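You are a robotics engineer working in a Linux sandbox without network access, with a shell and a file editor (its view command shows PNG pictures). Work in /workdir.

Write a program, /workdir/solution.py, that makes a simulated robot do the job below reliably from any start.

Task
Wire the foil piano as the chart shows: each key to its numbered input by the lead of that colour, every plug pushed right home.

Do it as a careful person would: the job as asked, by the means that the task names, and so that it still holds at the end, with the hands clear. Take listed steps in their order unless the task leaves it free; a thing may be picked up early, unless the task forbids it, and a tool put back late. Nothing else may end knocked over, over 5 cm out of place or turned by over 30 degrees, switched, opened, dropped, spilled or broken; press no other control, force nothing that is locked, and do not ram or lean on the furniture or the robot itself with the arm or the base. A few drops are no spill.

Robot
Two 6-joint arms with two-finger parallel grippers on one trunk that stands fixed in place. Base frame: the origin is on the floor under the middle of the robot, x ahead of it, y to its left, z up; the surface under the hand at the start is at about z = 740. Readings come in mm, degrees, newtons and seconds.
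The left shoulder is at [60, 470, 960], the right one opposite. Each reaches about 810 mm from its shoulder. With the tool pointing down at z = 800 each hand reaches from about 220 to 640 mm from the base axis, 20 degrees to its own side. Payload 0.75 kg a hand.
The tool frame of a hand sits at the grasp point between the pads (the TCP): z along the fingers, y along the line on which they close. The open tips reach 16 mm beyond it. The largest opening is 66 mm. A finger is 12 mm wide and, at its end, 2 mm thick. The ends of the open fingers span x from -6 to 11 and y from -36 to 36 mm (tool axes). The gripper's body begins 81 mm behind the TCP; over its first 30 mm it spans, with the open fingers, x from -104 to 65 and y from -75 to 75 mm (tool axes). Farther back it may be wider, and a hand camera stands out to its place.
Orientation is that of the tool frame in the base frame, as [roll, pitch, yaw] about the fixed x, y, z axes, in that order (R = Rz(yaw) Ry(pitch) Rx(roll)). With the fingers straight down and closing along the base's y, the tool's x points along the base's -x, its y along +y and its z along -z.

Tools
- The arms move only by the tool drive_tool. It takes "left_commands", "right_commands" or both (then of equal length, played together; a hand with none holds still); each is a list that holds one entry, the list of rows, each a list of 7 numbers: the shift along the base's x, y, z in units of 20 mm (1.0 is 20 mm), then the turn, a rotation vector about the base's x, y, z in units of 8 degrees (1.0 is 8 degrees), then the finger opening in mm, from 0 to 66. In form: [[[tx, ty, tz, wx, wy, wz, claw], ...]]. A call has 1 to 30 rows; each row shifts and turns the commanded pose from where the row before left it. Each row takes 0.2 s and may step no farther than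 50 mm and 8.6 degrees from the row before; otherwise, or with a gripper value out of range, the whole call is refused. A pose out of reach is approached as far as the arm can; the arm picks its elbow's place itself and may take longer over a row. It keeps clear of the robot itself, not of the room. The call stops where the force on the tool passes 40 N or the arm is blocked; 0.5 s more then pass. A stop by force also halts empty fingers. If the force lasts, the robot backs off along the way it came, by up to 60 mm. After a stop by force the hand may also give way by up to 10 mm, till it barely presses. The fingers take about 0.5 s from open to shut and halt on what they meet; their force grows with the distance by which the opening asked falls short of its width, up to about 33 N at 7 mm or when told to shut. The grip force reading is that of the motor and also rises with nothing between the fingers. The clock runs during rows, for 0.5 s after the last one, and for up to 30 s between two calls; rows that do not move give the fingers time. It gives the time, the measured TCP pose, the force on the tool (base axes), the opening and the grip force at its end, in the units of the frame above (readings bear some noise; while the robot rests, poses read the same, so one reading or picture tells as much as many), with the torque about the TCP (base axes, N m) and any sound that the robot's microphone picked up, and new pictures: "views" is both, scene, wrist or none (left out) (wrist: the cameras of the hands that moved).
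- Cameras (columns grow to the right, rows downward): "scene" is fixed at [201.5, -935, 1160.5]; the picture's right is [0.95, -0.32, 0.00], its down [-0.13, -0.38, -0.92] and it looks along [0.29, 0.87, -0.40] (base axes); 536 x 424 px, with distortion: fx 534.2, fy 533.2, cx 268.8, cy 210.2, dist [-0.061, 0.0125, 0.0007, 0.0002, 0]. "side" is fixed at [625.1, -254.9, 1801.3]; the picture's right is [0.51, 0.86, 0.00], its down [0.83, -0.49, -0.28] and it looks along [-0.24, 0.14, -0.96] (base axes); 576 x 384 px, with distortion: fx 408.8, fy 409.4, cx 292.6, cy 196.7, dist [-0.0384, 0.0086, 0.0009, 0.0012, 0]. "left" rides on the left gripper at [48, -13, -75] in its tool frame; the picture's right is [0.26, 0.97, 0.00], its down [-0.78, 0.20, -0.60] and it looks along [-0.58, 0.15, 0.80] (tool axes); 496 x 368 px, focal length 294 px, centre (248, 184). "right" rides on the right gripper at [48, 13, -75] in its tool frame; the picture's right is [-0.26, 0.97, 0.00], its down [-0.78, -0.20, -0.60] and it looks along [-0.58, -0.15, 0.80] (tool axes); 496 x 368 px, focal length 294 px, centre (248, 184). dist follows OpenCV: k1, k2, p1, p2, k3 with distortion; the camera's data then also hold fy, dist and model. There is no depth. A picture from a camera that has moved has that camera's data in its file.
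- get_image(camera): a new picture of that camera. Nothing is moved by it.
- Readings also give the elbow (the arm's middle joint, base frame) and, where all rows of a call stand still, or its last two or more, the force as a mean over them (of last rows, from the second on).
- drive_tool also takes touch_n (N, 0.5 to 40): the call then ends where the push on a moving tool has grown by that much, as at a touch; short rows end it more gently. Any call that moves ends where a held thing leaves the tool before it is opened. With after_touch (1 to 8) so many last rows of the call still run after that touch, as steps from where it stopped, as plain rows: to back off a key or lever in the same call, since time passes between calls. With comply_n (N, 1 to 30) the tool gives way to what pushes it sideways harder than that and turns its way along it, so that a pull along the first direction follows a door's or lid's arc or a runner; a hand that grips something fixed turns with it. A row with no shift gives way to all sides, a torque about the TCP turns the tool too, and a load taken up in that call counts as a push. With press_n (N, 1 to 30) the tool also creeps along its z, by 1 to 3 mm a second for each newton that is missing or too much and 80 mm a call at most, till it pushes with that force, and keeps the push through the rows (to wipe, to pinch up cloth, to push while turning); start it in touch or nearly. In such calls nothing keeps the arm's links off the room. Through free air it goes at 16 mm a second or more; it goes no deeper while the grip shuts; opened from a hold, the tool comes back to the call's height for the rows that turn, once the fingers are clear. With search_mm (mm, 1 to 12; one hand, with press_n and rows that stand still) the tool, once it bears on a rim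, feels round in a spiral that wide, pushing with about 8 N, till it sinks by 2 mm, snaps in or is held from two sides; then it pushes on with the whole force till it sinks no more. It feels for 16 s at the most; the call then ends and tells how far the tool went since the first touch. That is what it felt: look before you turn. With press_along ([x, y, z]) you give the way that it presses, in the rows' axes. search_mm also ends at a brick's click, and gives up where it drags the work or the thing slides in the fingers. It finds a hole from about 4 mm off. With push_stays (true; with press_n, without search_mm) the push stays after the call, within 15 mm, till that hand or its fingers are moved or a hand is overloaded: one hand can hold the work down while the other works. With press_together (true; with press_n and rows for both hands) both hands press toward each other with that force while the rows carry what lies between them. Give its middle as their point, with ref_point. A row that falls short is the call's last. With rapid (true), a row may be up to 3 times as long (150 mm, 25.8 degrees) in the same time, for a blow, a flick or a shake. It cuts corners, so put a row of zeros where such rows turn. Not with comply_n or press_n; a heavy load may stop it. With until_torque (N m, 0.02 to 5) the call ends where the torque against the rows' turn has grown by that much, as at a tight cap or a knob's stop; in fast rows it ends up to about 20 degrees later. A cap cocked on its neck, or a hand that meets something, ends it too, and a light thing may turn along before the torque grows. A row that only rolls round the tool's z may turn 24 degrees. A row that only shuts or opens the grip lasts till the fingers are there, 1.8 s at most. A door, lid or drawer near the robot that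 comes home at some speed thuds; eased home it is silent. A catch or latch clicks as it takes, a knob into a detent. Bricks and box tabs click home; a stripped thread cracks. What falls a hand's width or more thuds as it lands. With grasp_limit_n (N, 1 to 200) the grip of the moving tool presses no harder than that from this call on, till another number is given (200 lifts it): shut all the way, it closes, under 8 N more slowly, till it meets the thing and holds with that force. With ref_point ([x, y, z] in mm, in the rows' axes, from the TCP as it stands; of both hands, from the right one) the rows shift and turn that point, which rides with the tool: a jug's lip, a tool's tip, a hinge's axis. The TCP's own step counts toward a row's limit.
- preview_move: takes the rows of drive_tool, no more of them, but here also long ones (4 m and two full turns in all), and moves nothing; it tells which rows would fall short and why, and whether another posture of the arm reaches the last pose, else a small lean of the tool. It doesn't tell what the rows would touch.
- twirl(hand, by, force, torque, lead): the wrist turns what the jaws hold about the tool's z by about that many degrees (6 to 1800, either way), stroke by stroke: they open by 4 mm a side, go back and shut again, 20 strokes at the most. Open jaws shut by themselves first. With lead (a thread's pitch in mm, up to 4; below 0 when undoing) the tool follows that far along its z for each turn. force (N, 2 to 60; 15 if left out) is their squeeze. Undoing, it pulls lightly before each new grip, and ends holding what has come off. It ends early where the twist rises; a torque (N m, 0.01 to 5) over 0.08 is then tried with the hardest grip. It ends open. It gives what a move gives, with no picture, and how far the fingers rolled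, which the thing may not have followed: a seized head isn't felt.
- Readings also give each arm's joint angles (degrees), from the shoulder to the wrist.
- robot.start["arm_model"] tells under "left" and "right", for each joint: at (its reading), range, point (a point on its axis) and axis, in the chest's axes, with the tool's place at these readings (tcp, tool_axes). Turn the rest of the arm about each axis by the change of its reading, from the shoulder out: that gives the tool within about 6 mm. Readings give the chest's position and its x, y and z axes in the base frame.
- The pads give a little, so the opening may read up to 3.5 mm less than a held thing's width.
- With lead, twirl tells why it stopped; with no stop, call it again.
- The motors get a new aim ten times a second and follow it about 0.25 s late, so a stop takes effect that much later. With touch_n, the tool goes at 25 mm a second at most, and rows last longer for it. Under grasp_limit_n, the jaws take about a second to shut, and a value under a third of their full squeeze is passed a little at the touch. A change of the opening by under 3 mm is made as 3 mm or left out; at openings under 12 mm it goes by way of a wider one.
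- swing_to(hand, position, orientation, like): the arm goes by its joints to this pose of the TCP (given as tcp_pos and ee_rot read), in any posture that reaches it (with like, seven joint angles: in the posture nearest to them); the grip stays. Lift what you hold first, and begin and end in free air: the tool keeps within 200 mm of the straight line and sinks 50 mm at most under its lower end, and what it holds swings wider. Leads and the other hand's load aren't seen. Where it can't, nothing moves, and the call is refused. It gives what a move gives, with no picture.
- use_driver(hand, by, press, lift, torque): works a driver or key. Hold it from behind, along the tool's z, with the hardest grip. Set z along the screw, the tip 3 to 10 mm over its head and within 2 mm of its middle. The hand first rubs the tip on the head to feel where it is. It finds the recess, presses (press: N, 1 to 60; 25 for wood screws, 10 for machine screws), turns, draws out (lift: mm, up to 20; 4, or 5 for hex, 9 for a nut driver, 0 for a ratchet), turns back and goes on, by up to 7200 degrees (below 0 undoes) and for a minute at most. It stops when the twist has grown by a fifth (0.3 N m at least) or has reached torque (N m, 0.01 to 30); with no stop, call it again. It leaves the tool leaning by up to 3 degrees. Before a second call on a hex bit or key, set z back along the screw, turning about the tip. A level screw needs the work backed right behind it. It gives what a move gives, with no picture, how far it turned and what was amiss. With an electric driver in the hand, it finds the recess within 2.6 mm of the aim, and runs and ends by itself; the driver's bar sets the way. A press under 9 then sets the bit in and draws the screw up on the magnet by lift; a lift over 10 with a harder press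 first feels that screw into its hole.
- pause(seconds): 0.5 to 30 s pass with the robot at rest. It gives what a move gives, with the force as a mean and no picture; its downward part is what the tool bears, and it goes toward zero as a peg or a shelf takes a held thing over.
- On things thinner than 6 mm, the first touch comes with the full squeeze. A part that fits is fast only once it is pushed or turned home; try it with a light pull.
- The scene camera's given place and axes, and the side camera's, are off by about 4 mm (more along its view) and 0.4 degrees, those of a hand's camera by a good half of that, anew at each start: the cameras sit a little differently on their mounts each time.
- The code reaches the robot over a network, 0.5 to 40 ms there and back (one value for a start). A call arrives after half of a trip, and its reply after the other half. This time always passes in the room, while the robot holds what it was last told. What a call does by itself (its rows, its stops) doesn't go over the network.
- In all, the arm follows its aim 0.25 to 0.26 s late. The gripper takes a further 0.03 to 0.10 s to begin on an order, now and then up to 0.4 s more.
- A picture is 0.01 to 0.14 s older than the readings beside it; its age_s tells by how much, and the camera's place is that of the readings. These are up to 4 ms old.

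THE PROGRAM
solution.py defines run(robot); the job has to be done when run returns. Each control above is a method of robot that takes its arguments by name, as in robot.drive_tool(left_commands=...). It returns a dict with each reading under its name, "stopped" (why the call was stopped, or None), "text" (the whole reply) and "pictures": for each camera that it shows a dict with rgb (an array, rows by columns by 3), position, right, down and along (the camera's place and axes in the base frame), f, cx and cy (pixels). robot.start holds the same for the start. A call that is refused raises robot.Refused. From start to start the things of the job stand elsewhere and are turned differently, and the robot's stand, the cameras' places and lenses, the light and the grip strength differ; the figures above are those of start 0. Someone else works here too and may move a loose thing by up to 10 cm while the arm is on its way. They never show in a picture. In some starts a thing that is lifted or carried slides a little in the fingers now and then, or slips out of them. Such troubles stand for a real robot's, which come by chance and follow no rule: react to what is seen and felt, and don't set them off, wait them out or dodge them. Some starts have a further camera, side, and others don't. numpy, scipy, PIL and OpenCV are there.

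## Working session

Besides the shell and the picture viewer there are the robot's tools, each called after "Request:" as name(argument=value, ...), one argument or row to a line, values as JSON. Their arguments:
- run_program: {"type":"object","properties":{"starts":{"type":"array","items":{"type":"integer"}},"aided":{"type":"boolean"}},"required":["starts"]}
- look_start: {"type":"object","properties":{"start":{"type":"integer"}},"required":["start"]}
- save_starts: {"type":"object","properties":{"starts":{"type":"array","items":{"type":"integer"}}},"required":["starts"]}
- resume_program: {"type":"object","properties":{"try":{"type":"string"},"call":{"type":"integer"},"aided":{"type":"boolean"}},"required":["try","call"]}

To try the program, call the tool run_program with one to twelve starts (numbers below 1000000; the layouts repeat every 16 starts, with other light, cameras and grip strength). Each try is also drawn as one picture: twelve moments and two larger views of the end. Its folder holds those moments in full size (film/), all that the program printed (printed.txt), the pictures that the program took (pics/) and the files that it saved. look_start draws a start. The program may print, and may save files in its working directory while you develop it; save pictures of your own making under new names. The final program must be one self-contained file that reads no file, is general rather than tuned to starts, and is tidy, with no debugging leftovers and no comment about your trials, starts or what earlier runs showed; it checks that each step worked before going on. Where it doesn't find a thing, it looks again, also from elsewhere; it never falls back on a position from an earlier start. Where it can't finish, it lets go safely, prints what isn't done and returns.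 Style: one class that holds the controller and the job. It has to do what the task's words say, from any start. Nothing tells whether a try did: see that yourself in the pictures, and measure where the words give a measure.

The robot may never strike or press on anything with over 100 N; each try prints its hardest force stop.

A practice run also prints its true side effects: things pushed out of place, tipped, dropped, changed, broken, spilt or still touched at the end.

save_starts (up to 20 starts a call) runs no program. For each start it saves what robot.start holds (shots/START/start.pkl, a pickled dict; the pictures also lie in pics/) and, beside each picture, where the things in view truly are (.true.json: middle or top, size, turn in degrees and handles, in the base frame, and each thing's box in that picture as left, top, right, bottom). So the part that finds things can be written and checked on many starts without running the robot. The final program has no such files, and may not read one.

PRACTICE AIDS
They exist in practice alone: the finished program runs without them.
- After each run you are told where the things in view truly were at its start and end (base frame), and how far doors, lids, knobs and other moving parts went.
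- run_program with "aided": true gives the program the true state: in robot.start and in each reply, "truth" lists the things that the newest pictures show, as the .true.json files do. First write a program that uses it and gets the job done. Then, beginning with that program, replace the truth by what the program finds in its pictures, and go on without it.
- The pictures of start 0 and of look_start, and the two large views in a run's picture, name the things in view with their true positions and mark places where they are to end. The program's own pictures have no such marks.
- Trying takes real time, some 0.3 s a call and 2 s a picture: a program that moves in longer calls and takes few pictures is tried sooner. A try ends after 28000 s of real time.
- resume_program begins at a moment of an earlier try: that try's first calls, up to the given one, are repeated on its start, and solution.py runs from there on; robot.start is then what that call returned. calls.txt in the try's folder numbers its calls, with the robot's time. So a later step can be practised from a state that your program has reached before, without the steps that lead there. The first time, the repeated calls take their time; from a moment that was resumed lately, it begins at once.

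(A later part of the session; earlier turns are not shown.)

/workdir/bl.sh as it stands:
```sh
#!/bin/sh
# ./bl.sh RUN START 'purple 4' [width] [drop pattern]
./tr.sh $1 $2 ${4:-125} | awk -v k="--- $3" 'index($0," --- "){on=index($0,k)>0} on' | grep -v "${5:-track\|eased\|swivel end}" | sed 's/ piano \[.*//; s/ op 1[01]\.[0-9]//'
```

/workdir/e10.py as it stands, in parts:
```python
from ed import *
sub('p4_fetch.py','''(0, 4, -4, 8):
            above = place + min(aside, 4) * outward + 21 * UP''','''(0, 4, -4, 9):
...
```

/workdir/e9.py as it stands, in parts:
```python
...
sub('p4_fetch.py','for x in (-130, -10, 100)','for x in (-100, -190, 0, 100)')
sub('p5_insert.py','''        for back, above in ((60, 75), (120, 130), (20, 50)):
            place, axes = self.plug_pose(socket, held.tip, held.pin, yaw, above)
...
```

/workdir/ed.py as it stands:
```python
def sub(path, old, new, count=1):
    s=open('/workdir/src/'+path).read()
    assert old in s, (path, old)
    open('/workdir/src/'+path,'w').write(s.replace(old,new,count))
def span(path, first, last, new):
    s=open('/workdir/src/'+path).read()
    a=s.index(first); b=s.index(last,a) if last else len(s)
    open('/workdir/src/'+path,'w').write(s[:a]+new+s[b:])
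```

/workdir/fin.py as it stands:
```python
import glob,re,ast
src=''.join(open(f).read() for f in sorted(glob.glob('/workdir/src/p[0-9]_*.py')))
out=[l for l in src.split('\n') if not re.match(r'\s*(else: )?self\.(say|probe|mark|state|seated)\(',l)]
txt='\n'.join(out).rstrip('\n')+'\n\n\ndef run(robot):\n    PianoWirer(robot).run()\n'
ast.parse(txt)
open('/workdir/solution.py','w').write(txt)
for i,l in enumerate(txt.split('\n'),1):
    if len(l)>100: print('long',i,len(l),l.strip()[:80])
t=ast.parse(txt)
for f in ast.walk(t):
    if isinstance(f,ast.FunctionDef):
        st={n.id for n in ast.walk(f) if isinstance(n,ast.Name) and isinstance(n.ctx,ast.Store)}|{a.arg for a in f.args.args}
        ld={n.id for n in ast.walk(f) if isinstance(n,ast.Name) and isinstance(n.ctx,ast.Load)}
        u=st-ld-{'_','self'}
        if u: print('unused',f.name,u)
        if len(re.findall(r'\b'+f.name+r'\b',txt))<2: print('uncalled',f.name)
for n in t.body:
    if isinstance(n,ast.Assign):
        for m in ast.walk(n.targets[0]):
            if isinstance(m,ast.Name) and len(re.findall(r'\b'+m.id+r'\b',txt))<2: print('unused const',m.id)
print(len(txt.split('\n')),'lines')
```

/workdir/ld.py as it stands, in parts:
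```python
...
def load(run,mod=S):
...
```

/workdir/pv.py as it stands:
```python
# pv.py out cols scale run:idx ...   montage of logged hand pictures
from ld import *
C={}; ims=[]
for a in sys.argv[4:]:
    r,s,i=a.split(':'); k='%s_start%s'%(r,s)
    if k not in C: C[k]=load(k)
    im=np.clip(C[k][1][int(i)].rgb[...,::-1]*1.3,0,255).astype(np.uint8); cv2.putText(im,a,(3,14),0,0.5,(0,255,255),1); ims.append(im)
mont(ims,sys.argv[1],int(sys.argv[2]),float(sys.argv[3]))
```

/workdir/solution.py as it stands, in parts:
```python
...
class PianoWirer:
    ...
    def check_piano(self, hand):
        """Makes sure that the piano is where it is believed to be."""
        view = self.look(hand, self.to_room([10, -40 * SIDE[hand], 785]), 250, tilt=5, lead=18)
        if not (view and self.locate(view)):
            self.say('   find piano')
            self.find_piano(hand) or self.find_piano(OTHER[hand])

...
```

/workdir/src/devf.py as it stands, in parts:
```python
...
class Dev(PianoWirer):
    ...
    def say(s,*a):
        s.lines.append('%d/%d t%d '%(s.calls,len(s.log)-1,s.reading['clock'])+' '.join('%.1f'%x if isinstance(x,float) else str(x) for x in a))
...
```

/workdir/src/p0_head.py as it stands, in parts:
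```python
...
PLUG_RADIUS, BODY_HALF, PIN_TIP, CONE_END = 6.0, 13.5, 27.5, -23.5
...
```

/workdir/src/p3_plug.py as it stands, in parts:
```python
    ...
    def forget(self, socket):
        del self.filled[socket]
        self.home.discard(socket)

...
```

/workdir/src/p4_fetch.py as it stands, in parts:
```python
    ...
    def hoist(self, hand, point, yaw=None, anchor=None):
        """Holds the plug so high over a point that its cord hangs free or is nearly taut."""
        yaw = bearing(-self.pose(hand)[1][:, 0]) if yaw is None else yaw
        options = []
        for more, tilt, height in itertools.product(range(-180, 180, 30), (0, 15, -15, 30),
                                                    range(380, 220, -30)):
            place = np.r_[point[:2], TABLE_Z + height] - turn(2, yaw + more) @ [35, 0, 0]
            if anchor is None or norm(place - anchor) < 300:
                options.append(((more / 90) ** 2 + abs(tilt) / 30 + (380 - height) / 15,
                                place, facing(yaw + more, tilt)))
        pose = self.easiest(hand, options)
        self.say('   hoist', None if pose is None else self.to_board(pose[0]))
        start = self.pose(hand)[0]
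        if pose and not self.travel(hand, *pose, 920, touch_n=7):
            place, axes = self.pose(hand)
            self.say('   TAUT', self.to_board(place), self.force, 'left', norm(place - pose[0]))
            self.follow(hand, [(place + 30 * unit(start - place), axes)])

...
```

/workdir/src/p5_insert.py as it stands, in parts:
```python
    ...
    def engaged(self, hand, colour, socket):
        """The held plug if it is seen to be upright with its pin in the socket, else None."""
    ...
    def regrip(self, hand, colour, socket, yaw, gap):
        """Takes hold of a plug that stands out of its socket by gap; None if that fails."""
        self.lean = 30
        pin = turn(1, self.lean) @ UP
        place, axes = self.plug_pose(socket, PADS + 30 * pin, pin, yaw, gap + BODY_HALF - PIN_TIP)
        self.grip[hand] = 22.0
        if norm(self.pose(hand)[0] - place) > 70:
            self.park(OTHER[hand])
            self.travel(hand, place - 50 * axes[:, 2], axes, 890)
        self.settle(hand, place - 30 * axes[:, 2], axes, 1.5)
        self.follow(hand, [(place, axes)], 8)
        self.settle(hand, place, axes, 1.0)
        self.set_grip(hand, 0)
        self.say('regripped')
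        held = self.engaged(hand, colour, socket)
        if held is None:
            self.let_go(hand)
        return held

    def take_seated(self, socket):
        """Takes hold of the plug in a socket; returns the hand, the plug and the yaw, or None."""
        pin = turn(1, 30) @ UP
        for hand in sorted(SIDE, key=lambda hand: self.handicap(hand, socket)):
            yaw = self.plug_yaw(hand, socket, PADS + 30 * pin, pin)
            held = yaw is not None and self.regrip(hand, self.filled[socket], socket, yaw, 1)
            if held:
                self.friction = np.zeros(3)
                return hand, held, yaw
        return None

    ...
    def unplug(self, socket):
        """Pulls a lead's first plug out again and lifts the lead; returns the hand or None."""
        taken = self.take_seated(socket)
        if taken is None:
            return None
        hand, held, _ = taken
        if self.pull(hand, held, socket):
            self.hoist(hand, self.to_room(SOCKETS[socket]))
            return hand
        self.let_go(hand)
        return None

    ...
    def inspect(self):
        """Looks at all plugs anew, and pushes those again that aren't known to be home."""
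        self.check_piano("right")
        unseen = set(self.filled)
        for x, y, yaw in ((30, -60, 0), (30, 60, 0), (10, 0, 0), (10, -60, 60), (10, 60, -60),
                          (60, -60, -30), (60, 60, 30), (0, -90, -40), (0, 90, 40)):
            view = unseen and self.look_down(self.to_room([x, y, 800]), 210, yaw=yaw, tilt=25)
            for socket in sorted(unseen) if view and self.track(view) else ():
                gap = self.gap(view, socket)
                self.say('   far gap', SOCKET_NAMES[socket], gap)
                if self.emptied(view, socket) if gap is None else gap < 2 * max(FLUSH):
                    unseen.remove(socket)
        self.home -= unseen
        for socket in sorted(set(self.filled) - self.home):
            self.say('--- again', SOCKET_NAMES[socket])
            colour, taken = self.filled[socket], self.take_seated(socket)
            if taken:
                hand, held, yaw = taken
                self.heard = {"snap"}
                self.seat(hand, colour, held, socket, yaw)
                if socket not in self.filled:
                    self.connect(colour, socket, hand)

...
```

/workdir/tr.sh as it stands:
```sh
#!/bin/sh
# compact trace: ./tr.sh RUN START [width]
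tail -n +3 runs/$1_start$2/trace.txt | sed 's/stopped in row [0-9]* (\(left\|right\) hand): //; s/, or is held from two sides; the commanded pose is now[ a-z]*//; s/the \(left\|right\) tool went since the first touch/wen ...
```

```bash
cd /workdir && ./bl.sh 031 4002 'red C' 130 | head -24;  ./bl.sh 031 4002 'red 2' 130 | head -8; echo; ./bl.sh 031 4001 'green 3' 130 'track\|eased\|swivel end\|push\|pull' | head -60
```

```text
499/91 t1056 --- red C
505/93 t1072 examined l q 1.00 at [-71. 377.9 747.2] yaw -159 slope 8 | err [-4.5 0.1 1.4] tilt 98 true 90
509/93 t1079 lowered by 2.4 raised 1.2 aside 0
511/93 t1082 hoist [-92.3 236.9 1120. ]
512/93 t1097 lay down left [-123.6 180.8 756.9] yaw -149.7 lean 98.3
528/95 t1146 examined l q 1.00 at [-172.4 202.5 744.4] yaw -176 slope -11 | err [-0.7 -1. -2. ] tilt 79 true 90
532/95 t1153 lowered by 1.8 raised -1.6 aside 0
535/96 t1156 picked l q 1.00 lean 91.4 mid [8.8 -0.8 9.5] | err [-1.9 -1. 0.6] tilt 92 true 91
549/97 t1184 swivelled l q 1.00 lean 18.5 mid [5.6 -1. 14.7] | err [-2.1 0.9 1. ] tilt 11 true 11
549/97 t1184 lay down left [-113.7 106.1 774.5] yaw -58.7 lean 18.5
574/101 t1256 examined r q 1.00 at [-185.6 92.2 744.4] yaw -10 slope 3 | err [-1.2 1.2 -5.5] tilt 93 true 107
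581/101 t1268 lowered by 2.8 raised -1.6 aside 0
584/102 t1271 picked r q 0.89 lean 111.0 mid [7.6 0.3 5.6] | err [-2.8 -0.9 1. ] tilt 111 true 109
594/103 t1292 swivelled r q 0.95 lean 22.4 mid [5.9 0.2 8.8] | err [-3.5 -1.1 0.1] tilt 8 true 11
599/105 t1304 hover r q 1.00 lean 23.3 mid [5.6 0.1 9.5] yaw -2 | err [1. 0. -0.5] tilt 2 true 3
608/105 t1317 lowered tip [-0.6 -0.1 -5.4] rot [0.1 -0.1 0.4] F [0.3 -0.2 0.1]
609/106 t1317 at r q 1.00 true-sock [-0.8 -0.2 20.8] | err [0.4 0. -0.7] tilt 0 true 4
609/106 t1317 engaged? [0.3 0.2 5.4] 23.2 1.0
610/106 t1320 push8,0,0 tip [-0.4 -0.1 -5.9] rot [0.1 -0. 0.2] F [0.5 -0.4 6.7]
611/106 t1321 push13,0,0 tip [-0.5 -0.3 -8.7] rot [-0. 0.2 -0.1] F [0.4 -0.8 13. ]
612/106 t1323 push16,0,0 tip [-0.2 -0.1 -8.9] rot [0. 0.1 -0. ] F [-0.4 0. 16.2]
613/106 t1325 push17,3,0 tip [-0.9 -0. -11.4] rot [0.2 2.8 -0.3] F [0.9 -0.7 15.1]
614/106 t1325 drive None ['heard: snap']
614/106 t1327 push17,-3,0 tip [1.3 -0.5 -15.3] rot [-0.4 -2.4 -0.2] F [2.6 2.8 14.6]
621/107 t1337 --- red 2
669/120 t1474 regripped
670/121 t1474 at r q 1.00 true-sock [0.2 -0.3 11.8] | err [-0.5 0.3 -0.1] tilt 3 true 0
670/121 t1474 engaged? [1.5 -0.2 13.8] 32.8 1.0
671/121 t1476 pull6 tip [-1.3 0.2 -13.6] rot [0. 0. 0.] F [-2.5 -0.1 -6.7]
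672/121 t1478 pull10 tip [-1.3 0.2 -13.6] rot [0. 0. 0.] F [-0.8 0.6 -8. ]
673/121 t1480 pull13 tip [-1. 0.2 -13. ] rot [0. 0. 0.] F [-2.3 -3. -9.9]
674/121 t1482 pull16 tip [0.7 1.2 -10.6] rot [0. 0. 0.] F [-1.3 -1.6 -10.2]

680/120 t1363 --- green 3
685/122 t1375 examined l q 1.00 at [-55.5 181.2 750.5] yaw 98 slope 3 | err [-0.8 -0.5 1.6] tilt 93 true 73
690/122 t1383 lowered by 2.0 raised 4.5 aside 0
692/122 t1386 hoist [-92.5 30.3 1060. ]
694/123 t1400 picked l q 1.00 lean 72.9 mid [9.3 -1. 6. ] | err [-1.5 -0.8 -0.1] tilt 57 true 59
704/124 t1421 swivelled l q 0.95 lean 11.5 mid [8.8 -1. 7.1] | err [-1.7 0.9 -0.3] tilt 19 true 19
704/124 t1421 lay down left [-125.9 -173. 756.5] yaw -82.3 lean 11.5
725/128 t1472 examined r q 0.61 at [-119.2 -172.2 758.6] yaw -123 slope 17 | err [-4.7 -5.4 4.2] tilt 107 true 56
728/128 t1478 lowered by 0.4 raised 12.6 aside 0
730/128 t1482 hoist [-92.5 -30.3 1060. ]
732/129 t1494 picked r q 0.92 lean 45.3 mid [-0.1 0.6 7.8] | err [-2.2 -1. 2.8] tilt 30 true 46
746/131 t1517 swivelled right NONE 11.2
746/131 t1517 lay down right [-123.9 -198. 756.5] yaw -99.1 lean 30
762/134 t1551 examined r q 1.00 at [-109.6 -177.8 747.4] yaw -87 slope -8 | err [0.2 1.3 -1.9] tilt 82 true 72
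765/134 t1556 lowered by 2.1 raised 1.4 aside 0
767/134 t1559 hoist [-92.5 -30.3 1060. ]
769/135 t1572 picked r q 0.87 lean 72.1 mid [7.4 -0.1 6.3] | err [-2.5 1.3 -0.3] tilt 57 true 57
777/135 t1586 drive the held thing left the tool; the commanded pose is now the measured one []
840/152 t1735 regripped
841/153 t1735 at r q 1.00 true-sock [1. 0.3 11.8] | err [-0.7 0.1 0.2] tilt 4 true 2
841/153 t1735 engaged? [1.6 -0.7 13.4] 33.8 1.0
845/153 t1741 drive None ['heard: pop']
846/153 t1745 hoist [-43.2 -13.8 1120. ]
879/158 t1821 --- green 3
884/160 t1835 examined r q 0.63 at [-77. -151.8 754.9] yaw 127 slope 15 | err [1.5 1.7 -1.5] tilt 105 true 118
889/160 t1843 lowered by 6.7 raised 8.9 aside 0
890/160 t1844 missed 0.0 2.0
906/166 t1877 examined r q 0.85 at [-68.6 -153.7 746.6] yaw 163 slope 11 | err [2.1 -0.7 1. ] tilt 101 true 90
912/166 t1889 lowered by 23.1 raised 0.6 aside 0
917/166 t1895 lowered by 13.0 raised 0.6 aside 4
923/166 t1903 lowered by 22.9 raised 0.6 aside -4
929/166 t1912 lowered by 3.2 raised 0.6 aside 9
931/166 t1915 hoist [-92.5 -30.3 1060. ]
934/167 t1929 picked r q 0.87 lean 100.0 mid [10.6 0.3 9.5] | err [-0.9 -1.1 2.1] tilt 86 true 78
947/168 t1953 swivelled r q 0.76 lean 29.1 mid [8.2 0.8 15.1] | err [-0.2 -2.7 0.2] tilt 7 true 19
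952/170 t1965 hover right NONE 11.2
954/171 t1968 again r q 0.66 lean 25.1 mid [7.9 -0.1 16.5] | err [0. 0. -1.6] tilt 5 true 18
954/171 t1968 lay down right [-86.9 68.1 774.5] yaw 74.6 lean 25.1
972/175 t2016 examined l q 0.89 at [-72.3 41.8 777.6] yaw -76 slope 3 | err [0.2 -1.2 -1.3] tilt 93 true 43
975/175 t2021 lowered by -1.3 raised 13.6 aside 0
977/175 t2025 hoist [-92.5 30.3 1060. ]
980/176 t2036 picked l q 0.95 lean 77.7 mid [2.2 -1.4 9.2] | err [-0.6 -0.3 1.8] tilt 65 true 63
990/177 t2055 swivelled l q 0.92 lean 30.1 mid [3.9 -0.8 8.2] | err [-0.9 0.3 -1. ] tilt 2 true 4
995/179 t2067 hover l q 1.00 lean 29.9 mid [3.6 -1. 8.9] yaw -16 | err [1.8 -0.7 -1.6] tilt 0 true 4
1004/179 t2080 lowered tip [0.2 -1.4 -0.8] rot [-0.4 -0.3 0.1] F [-4.4 2.2 0.1]
1005/179 t2080 drive it sank and bears again['went: [1.3, 1.0, -7.2]']
1005/179 t2086 searched tip [2.3 -0.2 -9.6] rot [-0.8 -1.2 0.1] F [-1.3 0.5 2. ]
1006/180 t2086 at l q 1.00 true-sock [0.2 -0.4 18. ] | err [0.8 0.2 -1.4] tilt 4 true 1
1006/180 t2086 engaged? [0.7 -0.1 8.9] 34.9 1.0
1011/180 t2094 drive None ['heard: snap']
1018/181 t2106 gap 0.0 True
1018/181 t2106 SEATED green 3 [-0.8 -0.5 12. ] tilt 0
1024/183 t2125 far gap C None
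1024/183 t2125 far gap D None
1024/183 t2125 far gap E None
1024/183 t2125 far gap F 3.7
1024/183 t2125 far gap G -0.8
1024/183 t2125 far gap 1 None
1024/183 t2125 far gap 2 None
1024/183 t2125 far gap 3 0.5
```

```bash
cd /workdir && python - <<'E'
import pickle,numpy as np
np.set_printoptions(precision=1,suppress=True,linewidth=200)
R=pickle.load(open('runs/031_start4001/raw.pkl','rb'))
for c,h,kw,r,st,tag in R:
    if 768<=c<=784: print(c,h,len(kw[h+'_commands'][0]),{k:v for k,v in kw.items() if 'commands' not in k},r['tcp_pos'],r['wrist_force'],r['opening'],str(st)[:40])
E
grep -l "left the tool" runs/0[12]*/trace.txt runs/031*/trace.txt | grep -v "029\|02[678]" | head -20; python pv.py v/a.png 4 0.7 031:4001:135 031:4001:136 031:4001:137 031:4001:138 031:4001:139 031:4001:140 031:4001:141 031:4001:142 031:4001:143 031:4001:144 031:4001:145 031:4001:146
```

```text
768 right 21 {'touch_n': 7} [314.7, -20.0, 1053.6] [-2.7, -4.2, -2.2] 10.4 None
770 right 16 {} [232.0, 6.9, 884.4] [-2.3, -2.0, 1.5] 10.4 None
771 right 9 {} [235.6, 11.1, 805.4] [-0.8, -2.0, 1.1] 10.4 None
772 right 4 {} [234.1, 10.5, 795.0] [-0.8, 0.1, 1.0] 10.4 None
773 right 4 {} [234.2, 9.4, 797.4] [-2.0, -3.4, 0.8] 10.4 None
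774 right 4 {} [234.8, 10.6, 796.4] [-2.0, -3.9, 0.5] 10.4 None
775 right 5 {'touch_n': 5} [237.1, 14.2, 781.1] [-0.1, -0.1, 1.2] 10.4 None
776 right 3 {'grasp_limit_n': 3} [237.7, 14.8, 780.6] [0.5, 1.2, 1.2] 11.2 None
777 right 18 {} [261.6, 7.7, 790.6] [-0.9, 0.9, 0.7] 2.0 stopped in row 16 (right hand): the held
778 right 4 {} [262.2, 8.3, 792.0] [-3.3, -2.9, 2.3] 3.2 None
779 right 4 {} [263.1, 9.6, 792.1] [-4.0, -3.6, 2.6] 3.2 None
780 right 4 {} [263.1, 9.4, 792.1] [-4.0, -3.6, 2.5] 3.2 None
781 right 4 {} [263.2, 9.3, 792.1] [-5.6, -3.0, 4.2] 3.2 None
782 right 3 {'grasp_limit_n': 200} [263.7, 11.3, 791.8] [-2.4, 2.3, 5.5] 1.6 None
783 right 7 {} [254.4, 8.4, 835.9] [1.2, 0.5, -1.5] 1.6 None
784 right 30 {} [372.3, -60.6, 946.9] [1.9, 3.1, -1.1] 65.6 None
runs/031_start4001/trace.txt
```

View /workdir/v/a.png

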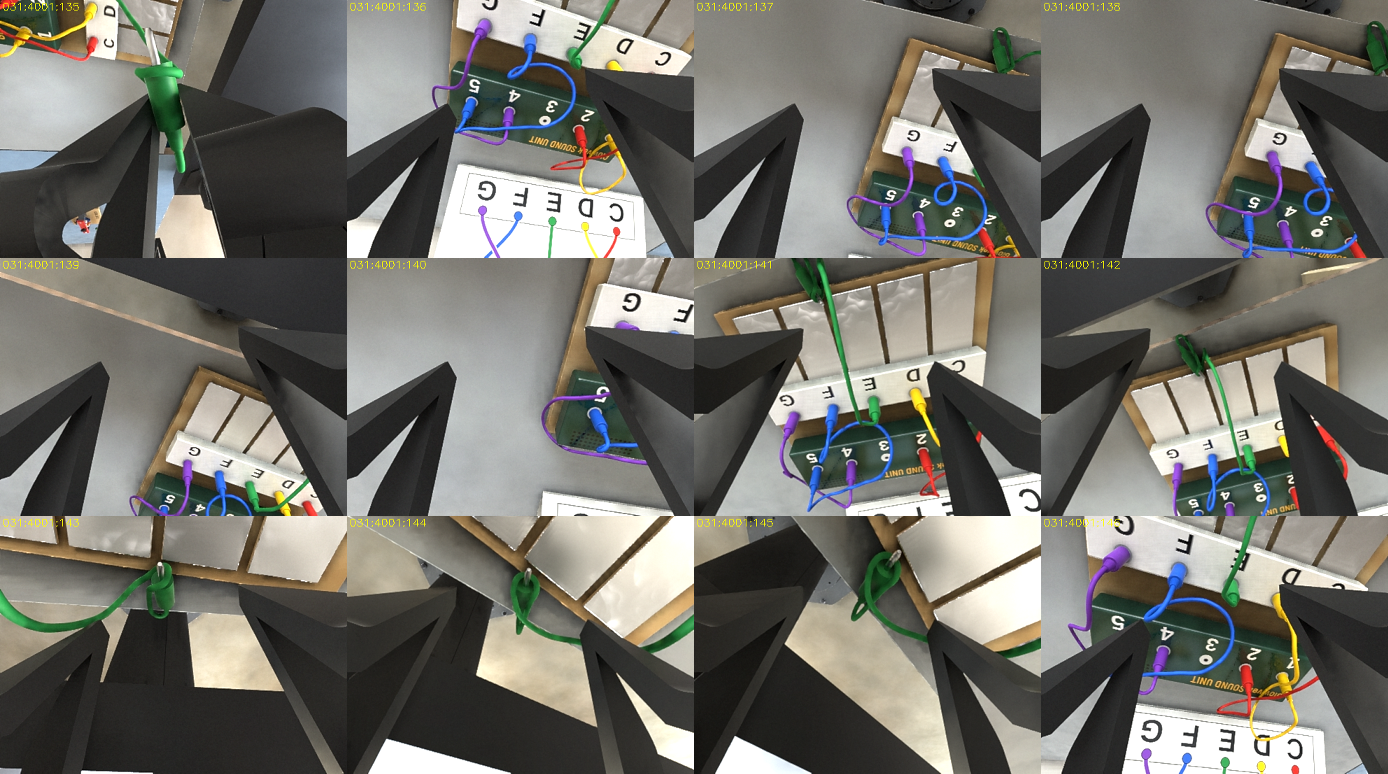

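```bash
cd /workdir && ./bl.sh 029 3008 'red 2' 135 'track\|eased\|swivel end\|push\|pull\|lowered tip' | tail -62 | cut -c1-135
```

```text
1120/177 t2198 --- red 2
1127/180 t2211 examined r q 0.68 at [89.4 60.8 798.2] yaw -137 slope 5 | err [5.7 2.4 0.3] tilt 95 true 90
1131/180 t2218 lowered by 3.8 raised 0.2 aside 0
1133/180 t2222 hoist [-79.7 22.5 1060. ]
1135/181 t2228 picked r q 0.79 lean 111.2 mid [15.5 -0.5 8.4] | err [3.8 0.3 -0.3] tilt 108 true 107
1145/182 t2249 swivelled r q 0.84 lean 35.9 mid [10.9 -0.1 17.4] | err [4.8 1.1 -0.5] tilt 6 true 6
1157/183 t2267 swivelled r q 0.84 lean 32.8 mid [10.6 -0.1 17.5] | err [4.5 1.2 -0.6] tilt 3 true 3
1157/183 t2267 lay down right [-110.2 -17.9 774.5] yaw -88.4 lean 32.8
1173/187 t2303 examined r q 0.95 at [-102.6 -14.5 767.1] yaw 3 slope 1 | err [0.1 0.8 -1.8] tilt 91 true 90
1177/187 t2309 lowered by 16.7 raised 3.1 aside 0
1184/187 t2318 lowered by 17.8 raised 3.1 aside 4
1195/187 t2333 lowered by 5.7 raised 3.1 aside -4
1196/187 t2334 missed 0.0 0.0
1205/190 t2359 examined r q 0.97 at [-97.2 6.1 767.7] yaw -1 slope -2 | err [0.7 0.7 -1.3] tilt 88 true 90
1213/190 t2371 lowered by 5.5 raised 3.7 aside 0
1215/190 t2375 hoist [-79.7 22.5 1060. ]
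1217/191 t2379 picked r q 0.87 lean 93.1 mid [2.8 -0.4 8.8] | err [3.6 0.6 -0.1] tilt 94 true 93
1229/192 t2400 swivelled r q 0.92 lean 39.8 mid [0.4 -0.5 8.4] | err [3.4 1.4 -1.4] tilt 9 true 11
1229/192 t2400 FAULT loose
1242/193 t2419 swivelled r q 0.97 lean 41.3 mid [0.3 -0.5 8.6] | err [3.2 1.3 -1.9] tilt 10 true 11
1253/194 t2436 swivelled r q 0.89 lean 39.5 mid [1.5 -0. 5.4] | err [5.8 0.5 0.4] tilt 10 true 12
1253/194 t2436 lay down right [-87.1 -68.2 774.5] yaw -72.9 lean 39.5
1268/197 t2471 examined r q 0.97 at [-73.9 -21.7 766.8] yaw 10 slope 1 | err [0.2 0.5 -2.1] tilt 91 true 91
1276/197 t2483 lowered by 5.6 raised 2.8 aside 0
1278/197 t2486 hoist [-79.7 22.5 1060. ]
1280/198 t2491 picked r q 0.89 lean 92.7 mid [7.9 -0.5 9.3] | err [3.1 1.1 0.1] tilt 94 true 94
1290/199 t2511 swivelled r q 1.00 lean 37.8 mid [5.8 -0.2 11.2] | err [5.1 0.8 -0.2] tilt 7 true 9
1295/201 t2523 hover r q 1.00 lean 42.6 mid [5.6 -0.5 13.4] yaw 4 | err [1. -0.8 -1.8] tilt 5 true 6
1295/201 t2523 FAULT loose
1307/202 t2539 at r q 1.00 true-sock [0.7 0.2 22. ] | err [0.5 -0.3 -2.6] tilt 0 true 1
1307/202 t2539 engaged? [-1.2 0.2 6.1] 42.6 1.0
1308/202 t2542 FAULT loose
1310/202 t2543 drive the held thing left the tool; the commanded pose is now the measured one []
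1316/203 t2552 gap None True
1318/204 t2558 gap None True
1322/205 t2569 gap None True
1322/205 t2569 SEATED red 2 [20.3 -5.6 10. ] tilt 65
1334/205 t2589 regripped
1334/205 t2589 at right NONE 0.0
1340/207 t2600 far gap C None
1340/207 t2600 far gap D None
1340/207 t2600 far gap E None
1340/207 t2600 far gap F -0.8
1340/207 t2600 far gap G -0.5
1340/207 t2600 far gap 1 None
1340/207 t2600 far gap 2 None
1340/207 t2600 far gap 3 None
1340/207 t2600 far gap 4 0.0
1340/207 t2600 far gap 5 1.7
1342/208 t2604 far gap C -3.0
1342/208 t2604 far gap D 0.1
1342/208 t2604 far gap E -1.7
1342/208 t2604 far gap 1 -0.3
1342/208 t2604 far gap 2 9.8
1342/208 t2604 far gap 3 1.7
1344/209 t2607 far gap 2 None
1346/210 t2613 far gap 2 None
1349/211 t2622 far gap 2 12.3
1351/212 t2625 far gap 2 None
1353/213 t2629 far gap 2 None
1355/214 t2634 far gap 2 None
1357/215 t2639 far gap 2 None
```

```bash
cd /workdir && python - <<'E'
from ed import *
sub('p5_insert.py','''        self.say('regripped')
        held = self.engaged(hand, colour, socket)
''','''        self.say('regripped')
        if self.reading[hand + "_opening"] < PLUG_RADIUS and socket not in self.home:
            self.say('   NOTHING THERE')
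            self.forget(socket)
        held = self.engaged(hand, colour, socket)
''')
sub('p5_insert.py','''        """Takes hold of a plug that stands out of its socket by gap; None if that fails."""''',
'''        """Takes hold of a plug that stands out of its socket by gap; None if that fails.

        If the fingers meet no plug there, it has fallen out.
        """''')
sub('p5_insert.py','''            held = yaw is not None and self.regrip(hand, self.filled[socket], socket, yaw, 1)
            if held:
                self.friction = np.zeros(3)
                return hand, held, yaw
''','''            if yaw is not None and socket in self.filled:
                held = self.regrip(hand, self.filled[socket], socket, yaw, 1)
                if held:
                    self.friction = np.zeros(3)
                    return hand, held, yaw
''')
sub('p4_fetch.py','''        """Holds the plug so high over a point that its cord hangs free or is nearly taut."""''',
'''        """Holds the plug so high over a point that its cord hangs free or is nearly taut.

        If the cord pulls on the way, the hand gives it some slack and stays there.
        """''')
E
grep -h -A1 " regripped" runs/02[2-9]*/trace.txt runs/031*/trace.txt 2>/dev/null | grep " at .* NONE" | awk '{print $NF}' | sort -n | uniq -c; grep -H -B2 -A1 " regripped" runs/02[2-9]*/trace.txt runs/031*/trace.txt | grep -B3 " at .* NONE" | sed 's/runs.//; s/.trace.txt//; s/piano.*//' | cut -c1-110 | head -50
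```

```text
      5 0.0
      1 12.5
029_start3002-175/48 t345    track [0, 1, 2, 3, 7, 9, 13, 14, 17, 19] [-0.8 -0.2  0.  -0. ] res 0.5
029_start3002-183/52 t357 FAULT shift [31.1 17.1  4.3]
029_start3002:239/70 t471 regripped
029_start3002-239/70 t471 at right NONE 0.0
--
029_start3004-1106/195 t2172    gap 2.6 False
029_start3004-1106/195 t2172 SEATED red C [ 0.7  0.5 13.8] tilt 2 
029_start3004:1116/195 t2193 regripped
029_start3004-1117/196 t2193 at left NONE 12.5
--
029_start3005-510/108 t1020 --- yellow 1
029_start3005-530/116 t1086 FAULT shift [ -6.1 -25.3   1.9]
029_start3005:556/121 t1147 regripped
029_start3005-556/121 t1147 at right NONE 0.0
029_start3005:573/121 t1182 regripped
029_start3005-573/121 t1182 at left NONE 0.0
--
029_start3008-1322/205 t2569    gap None True
029_start3008-1322/205 t2569 SEATED red 2 [20.3 -5.6 10. ] tilt 65 
029_start3008:1334/205 t2589 regripped
029_start3008-1334/205 t2589 at right NONE 0.0
--
029_start3008-1357/215 t2639    far gap 2 None
029_start3008-1357/215 t2639 --- again 2
029_start3008:1366/215 t2654 regripped
029_start3008-1366/215 t2654 at right NONE 0.0
```

```bash
cd /workdir && python - <<'E'
from ed import *
sub('p5_insert.py','''        taken = self.take_seated(socket)
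        if taken is None:
            return None
        hand, held, _ = taken
''','''        self.check_piano("right")
        taken = self.take_seated(socket) if socket in self.filled else None
        if taken is None:
            return None
        hand, held, _ = taken
''')
sub('p5_insert.py','''self.take_seated(socket) if socket in self.filled else None''','''self.take_seated(socket)''')
E
python fin.py && diff final_v1.py solution.py | head -150
```

```text
uncalled __init__
1558 lines
45c45
< FLUSH = 1.25  # a plug whose shoulder is seen to be nearer to its ring than this is home
---
> FLUSH = (0.65, 0.95, 1.25)  # gap under a plug that is home, as seen after one, two or three holds
293c293
<     def travel(self, hand, place, axes, height=None, within=None):
---
>     def travel(self, hand, place, axes, height=None, **how):
303,306c303,305
<             stopped = self.follow(hand, poses) or self.follow(hand, [(place, axes)], 15)
<         else:
<             stopped = self.follow(hand, poses + [(place, axes)])
<         return not stopped and (within is None or self.settle(hand, place, axes, within))
---
>             return not (self.follow(hand, poses, **how)
>                         or self.follow(hand, [(place, axes)], 15, **how))
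>         return not self.follow(hand, poses + [(place, axes)], **how)
934c933
<         spots = [self.to_room([x, y, TABLE_Z]) for x in (-130, -10, 100)
---
>         spots = [self.to_room([x, y, TABLE_Z]) for x in (-100, -190, 0, 100)
985c984,987
<         """Takes a plug from above and lifts it; steps aside where a finger lands on something."""
---
>         """Takes a plug from above and lifts it.
> 
>         Where a finger lands on something the hand steps aside, and at last rakes the plug outward.
>         """
993c995
<             above = place + min(aside, 4) * outward + 21 * UP
---
>             above = place + aside * outward + 23 * UP
998c1000,1003
<                 if short < 6 + max(sink, 1.5):
---
>                 down = short < 6 + max(sink, 1.5)
>                 if not down and aside > 4:
>                     self.follow(hand, [(self.pose(hand)[0] + 12 * outward - 3 * UP, axes)], 3)
>                 if down or aside > 4:
1076c1081,1084
<         """Holds the plug so high over a point that its cord hangs free or is nearly taut."""
---
>         """Holds the plug so high over a point that its cord hangs free or is nearly taut.
> 
>         If the cord pulls on the way, the hand gives it some slack and stays there.
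>         """
1086,1087c1094,1097
<         if pose:
<             self.travel(hand, *pose, 920)
---
>         start = self.pose(hand)[0]
>         if pose and not self.travel(hand, *pose, 920, touch_n=7):
>             place, axes = self.pose(hand)
>             self.follow(hand, [(place + 30 * unit(start - place), axes)])
1306,1308c1316,1317
<         for _ in range(3):
<             snapped = "snap" in self.heard
<             if not snapped:
---
>         for flush in FLUSH:
>             if "snap" not in self.heard:
1320c1329
<             if gap < (FLUSH if snapped else 0.65 * FLUSH):
---
>             if gap < flush:
1331c1340,1343
<         """Takes hold of a plug that stands out of its socket by gap; None if that fails."""
---
>         """Takes hold of a plug that stands out of its socket by gap; None if that fails.
> 
>         If the fingers meet no plug there, it has fallen out.
>         """
1342a1355,1356
>         if self.reading[hand + "_opening"] < PLUG_RADIUS and socket not in self.home:
>             self.forget(socket)
1353,1356c1367,1371
<             held = yaw is not None and self.regrip(hand, self.filled[socket], socket, yaw, 1)
<             if held:
<                 self.friction = np.zeros(3)
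<                 return hand, held, yaw
---
>             if yaw is not None and socket in self.filled:
>                 held = self.regrip(hand, self.filled[socket], socket, yaw, 1)
>                 if held:
>                     self.friction = np.zeros(3)
>                     return hand, held, yaw
1362,1363c1377,1379
<         for back, above in ((60, 75), (120, 130), (20, 50)):
<             place, axes = self.plug_pose(socket, held.tip, held.pin, yaw, above)
---
>         for back, above, tilt in ((60, 75, 28), (100, 110, 20), (20, 55, 20)):
>             pin = turn(1, min(held.lean, tilt)) @ UP
>             place, axes = self.plug_pose(socket, held.tip, pin, yaw, above)
1383a1400
>         self.check_piano("right")
1489c1506
<                 if self.emptied(view, socket) if gap is None else gap < 2 * FLUSH:
---
>                 if self.emptied(view, socket) if gap is None else gap < 2 * max(FLUSH):
```

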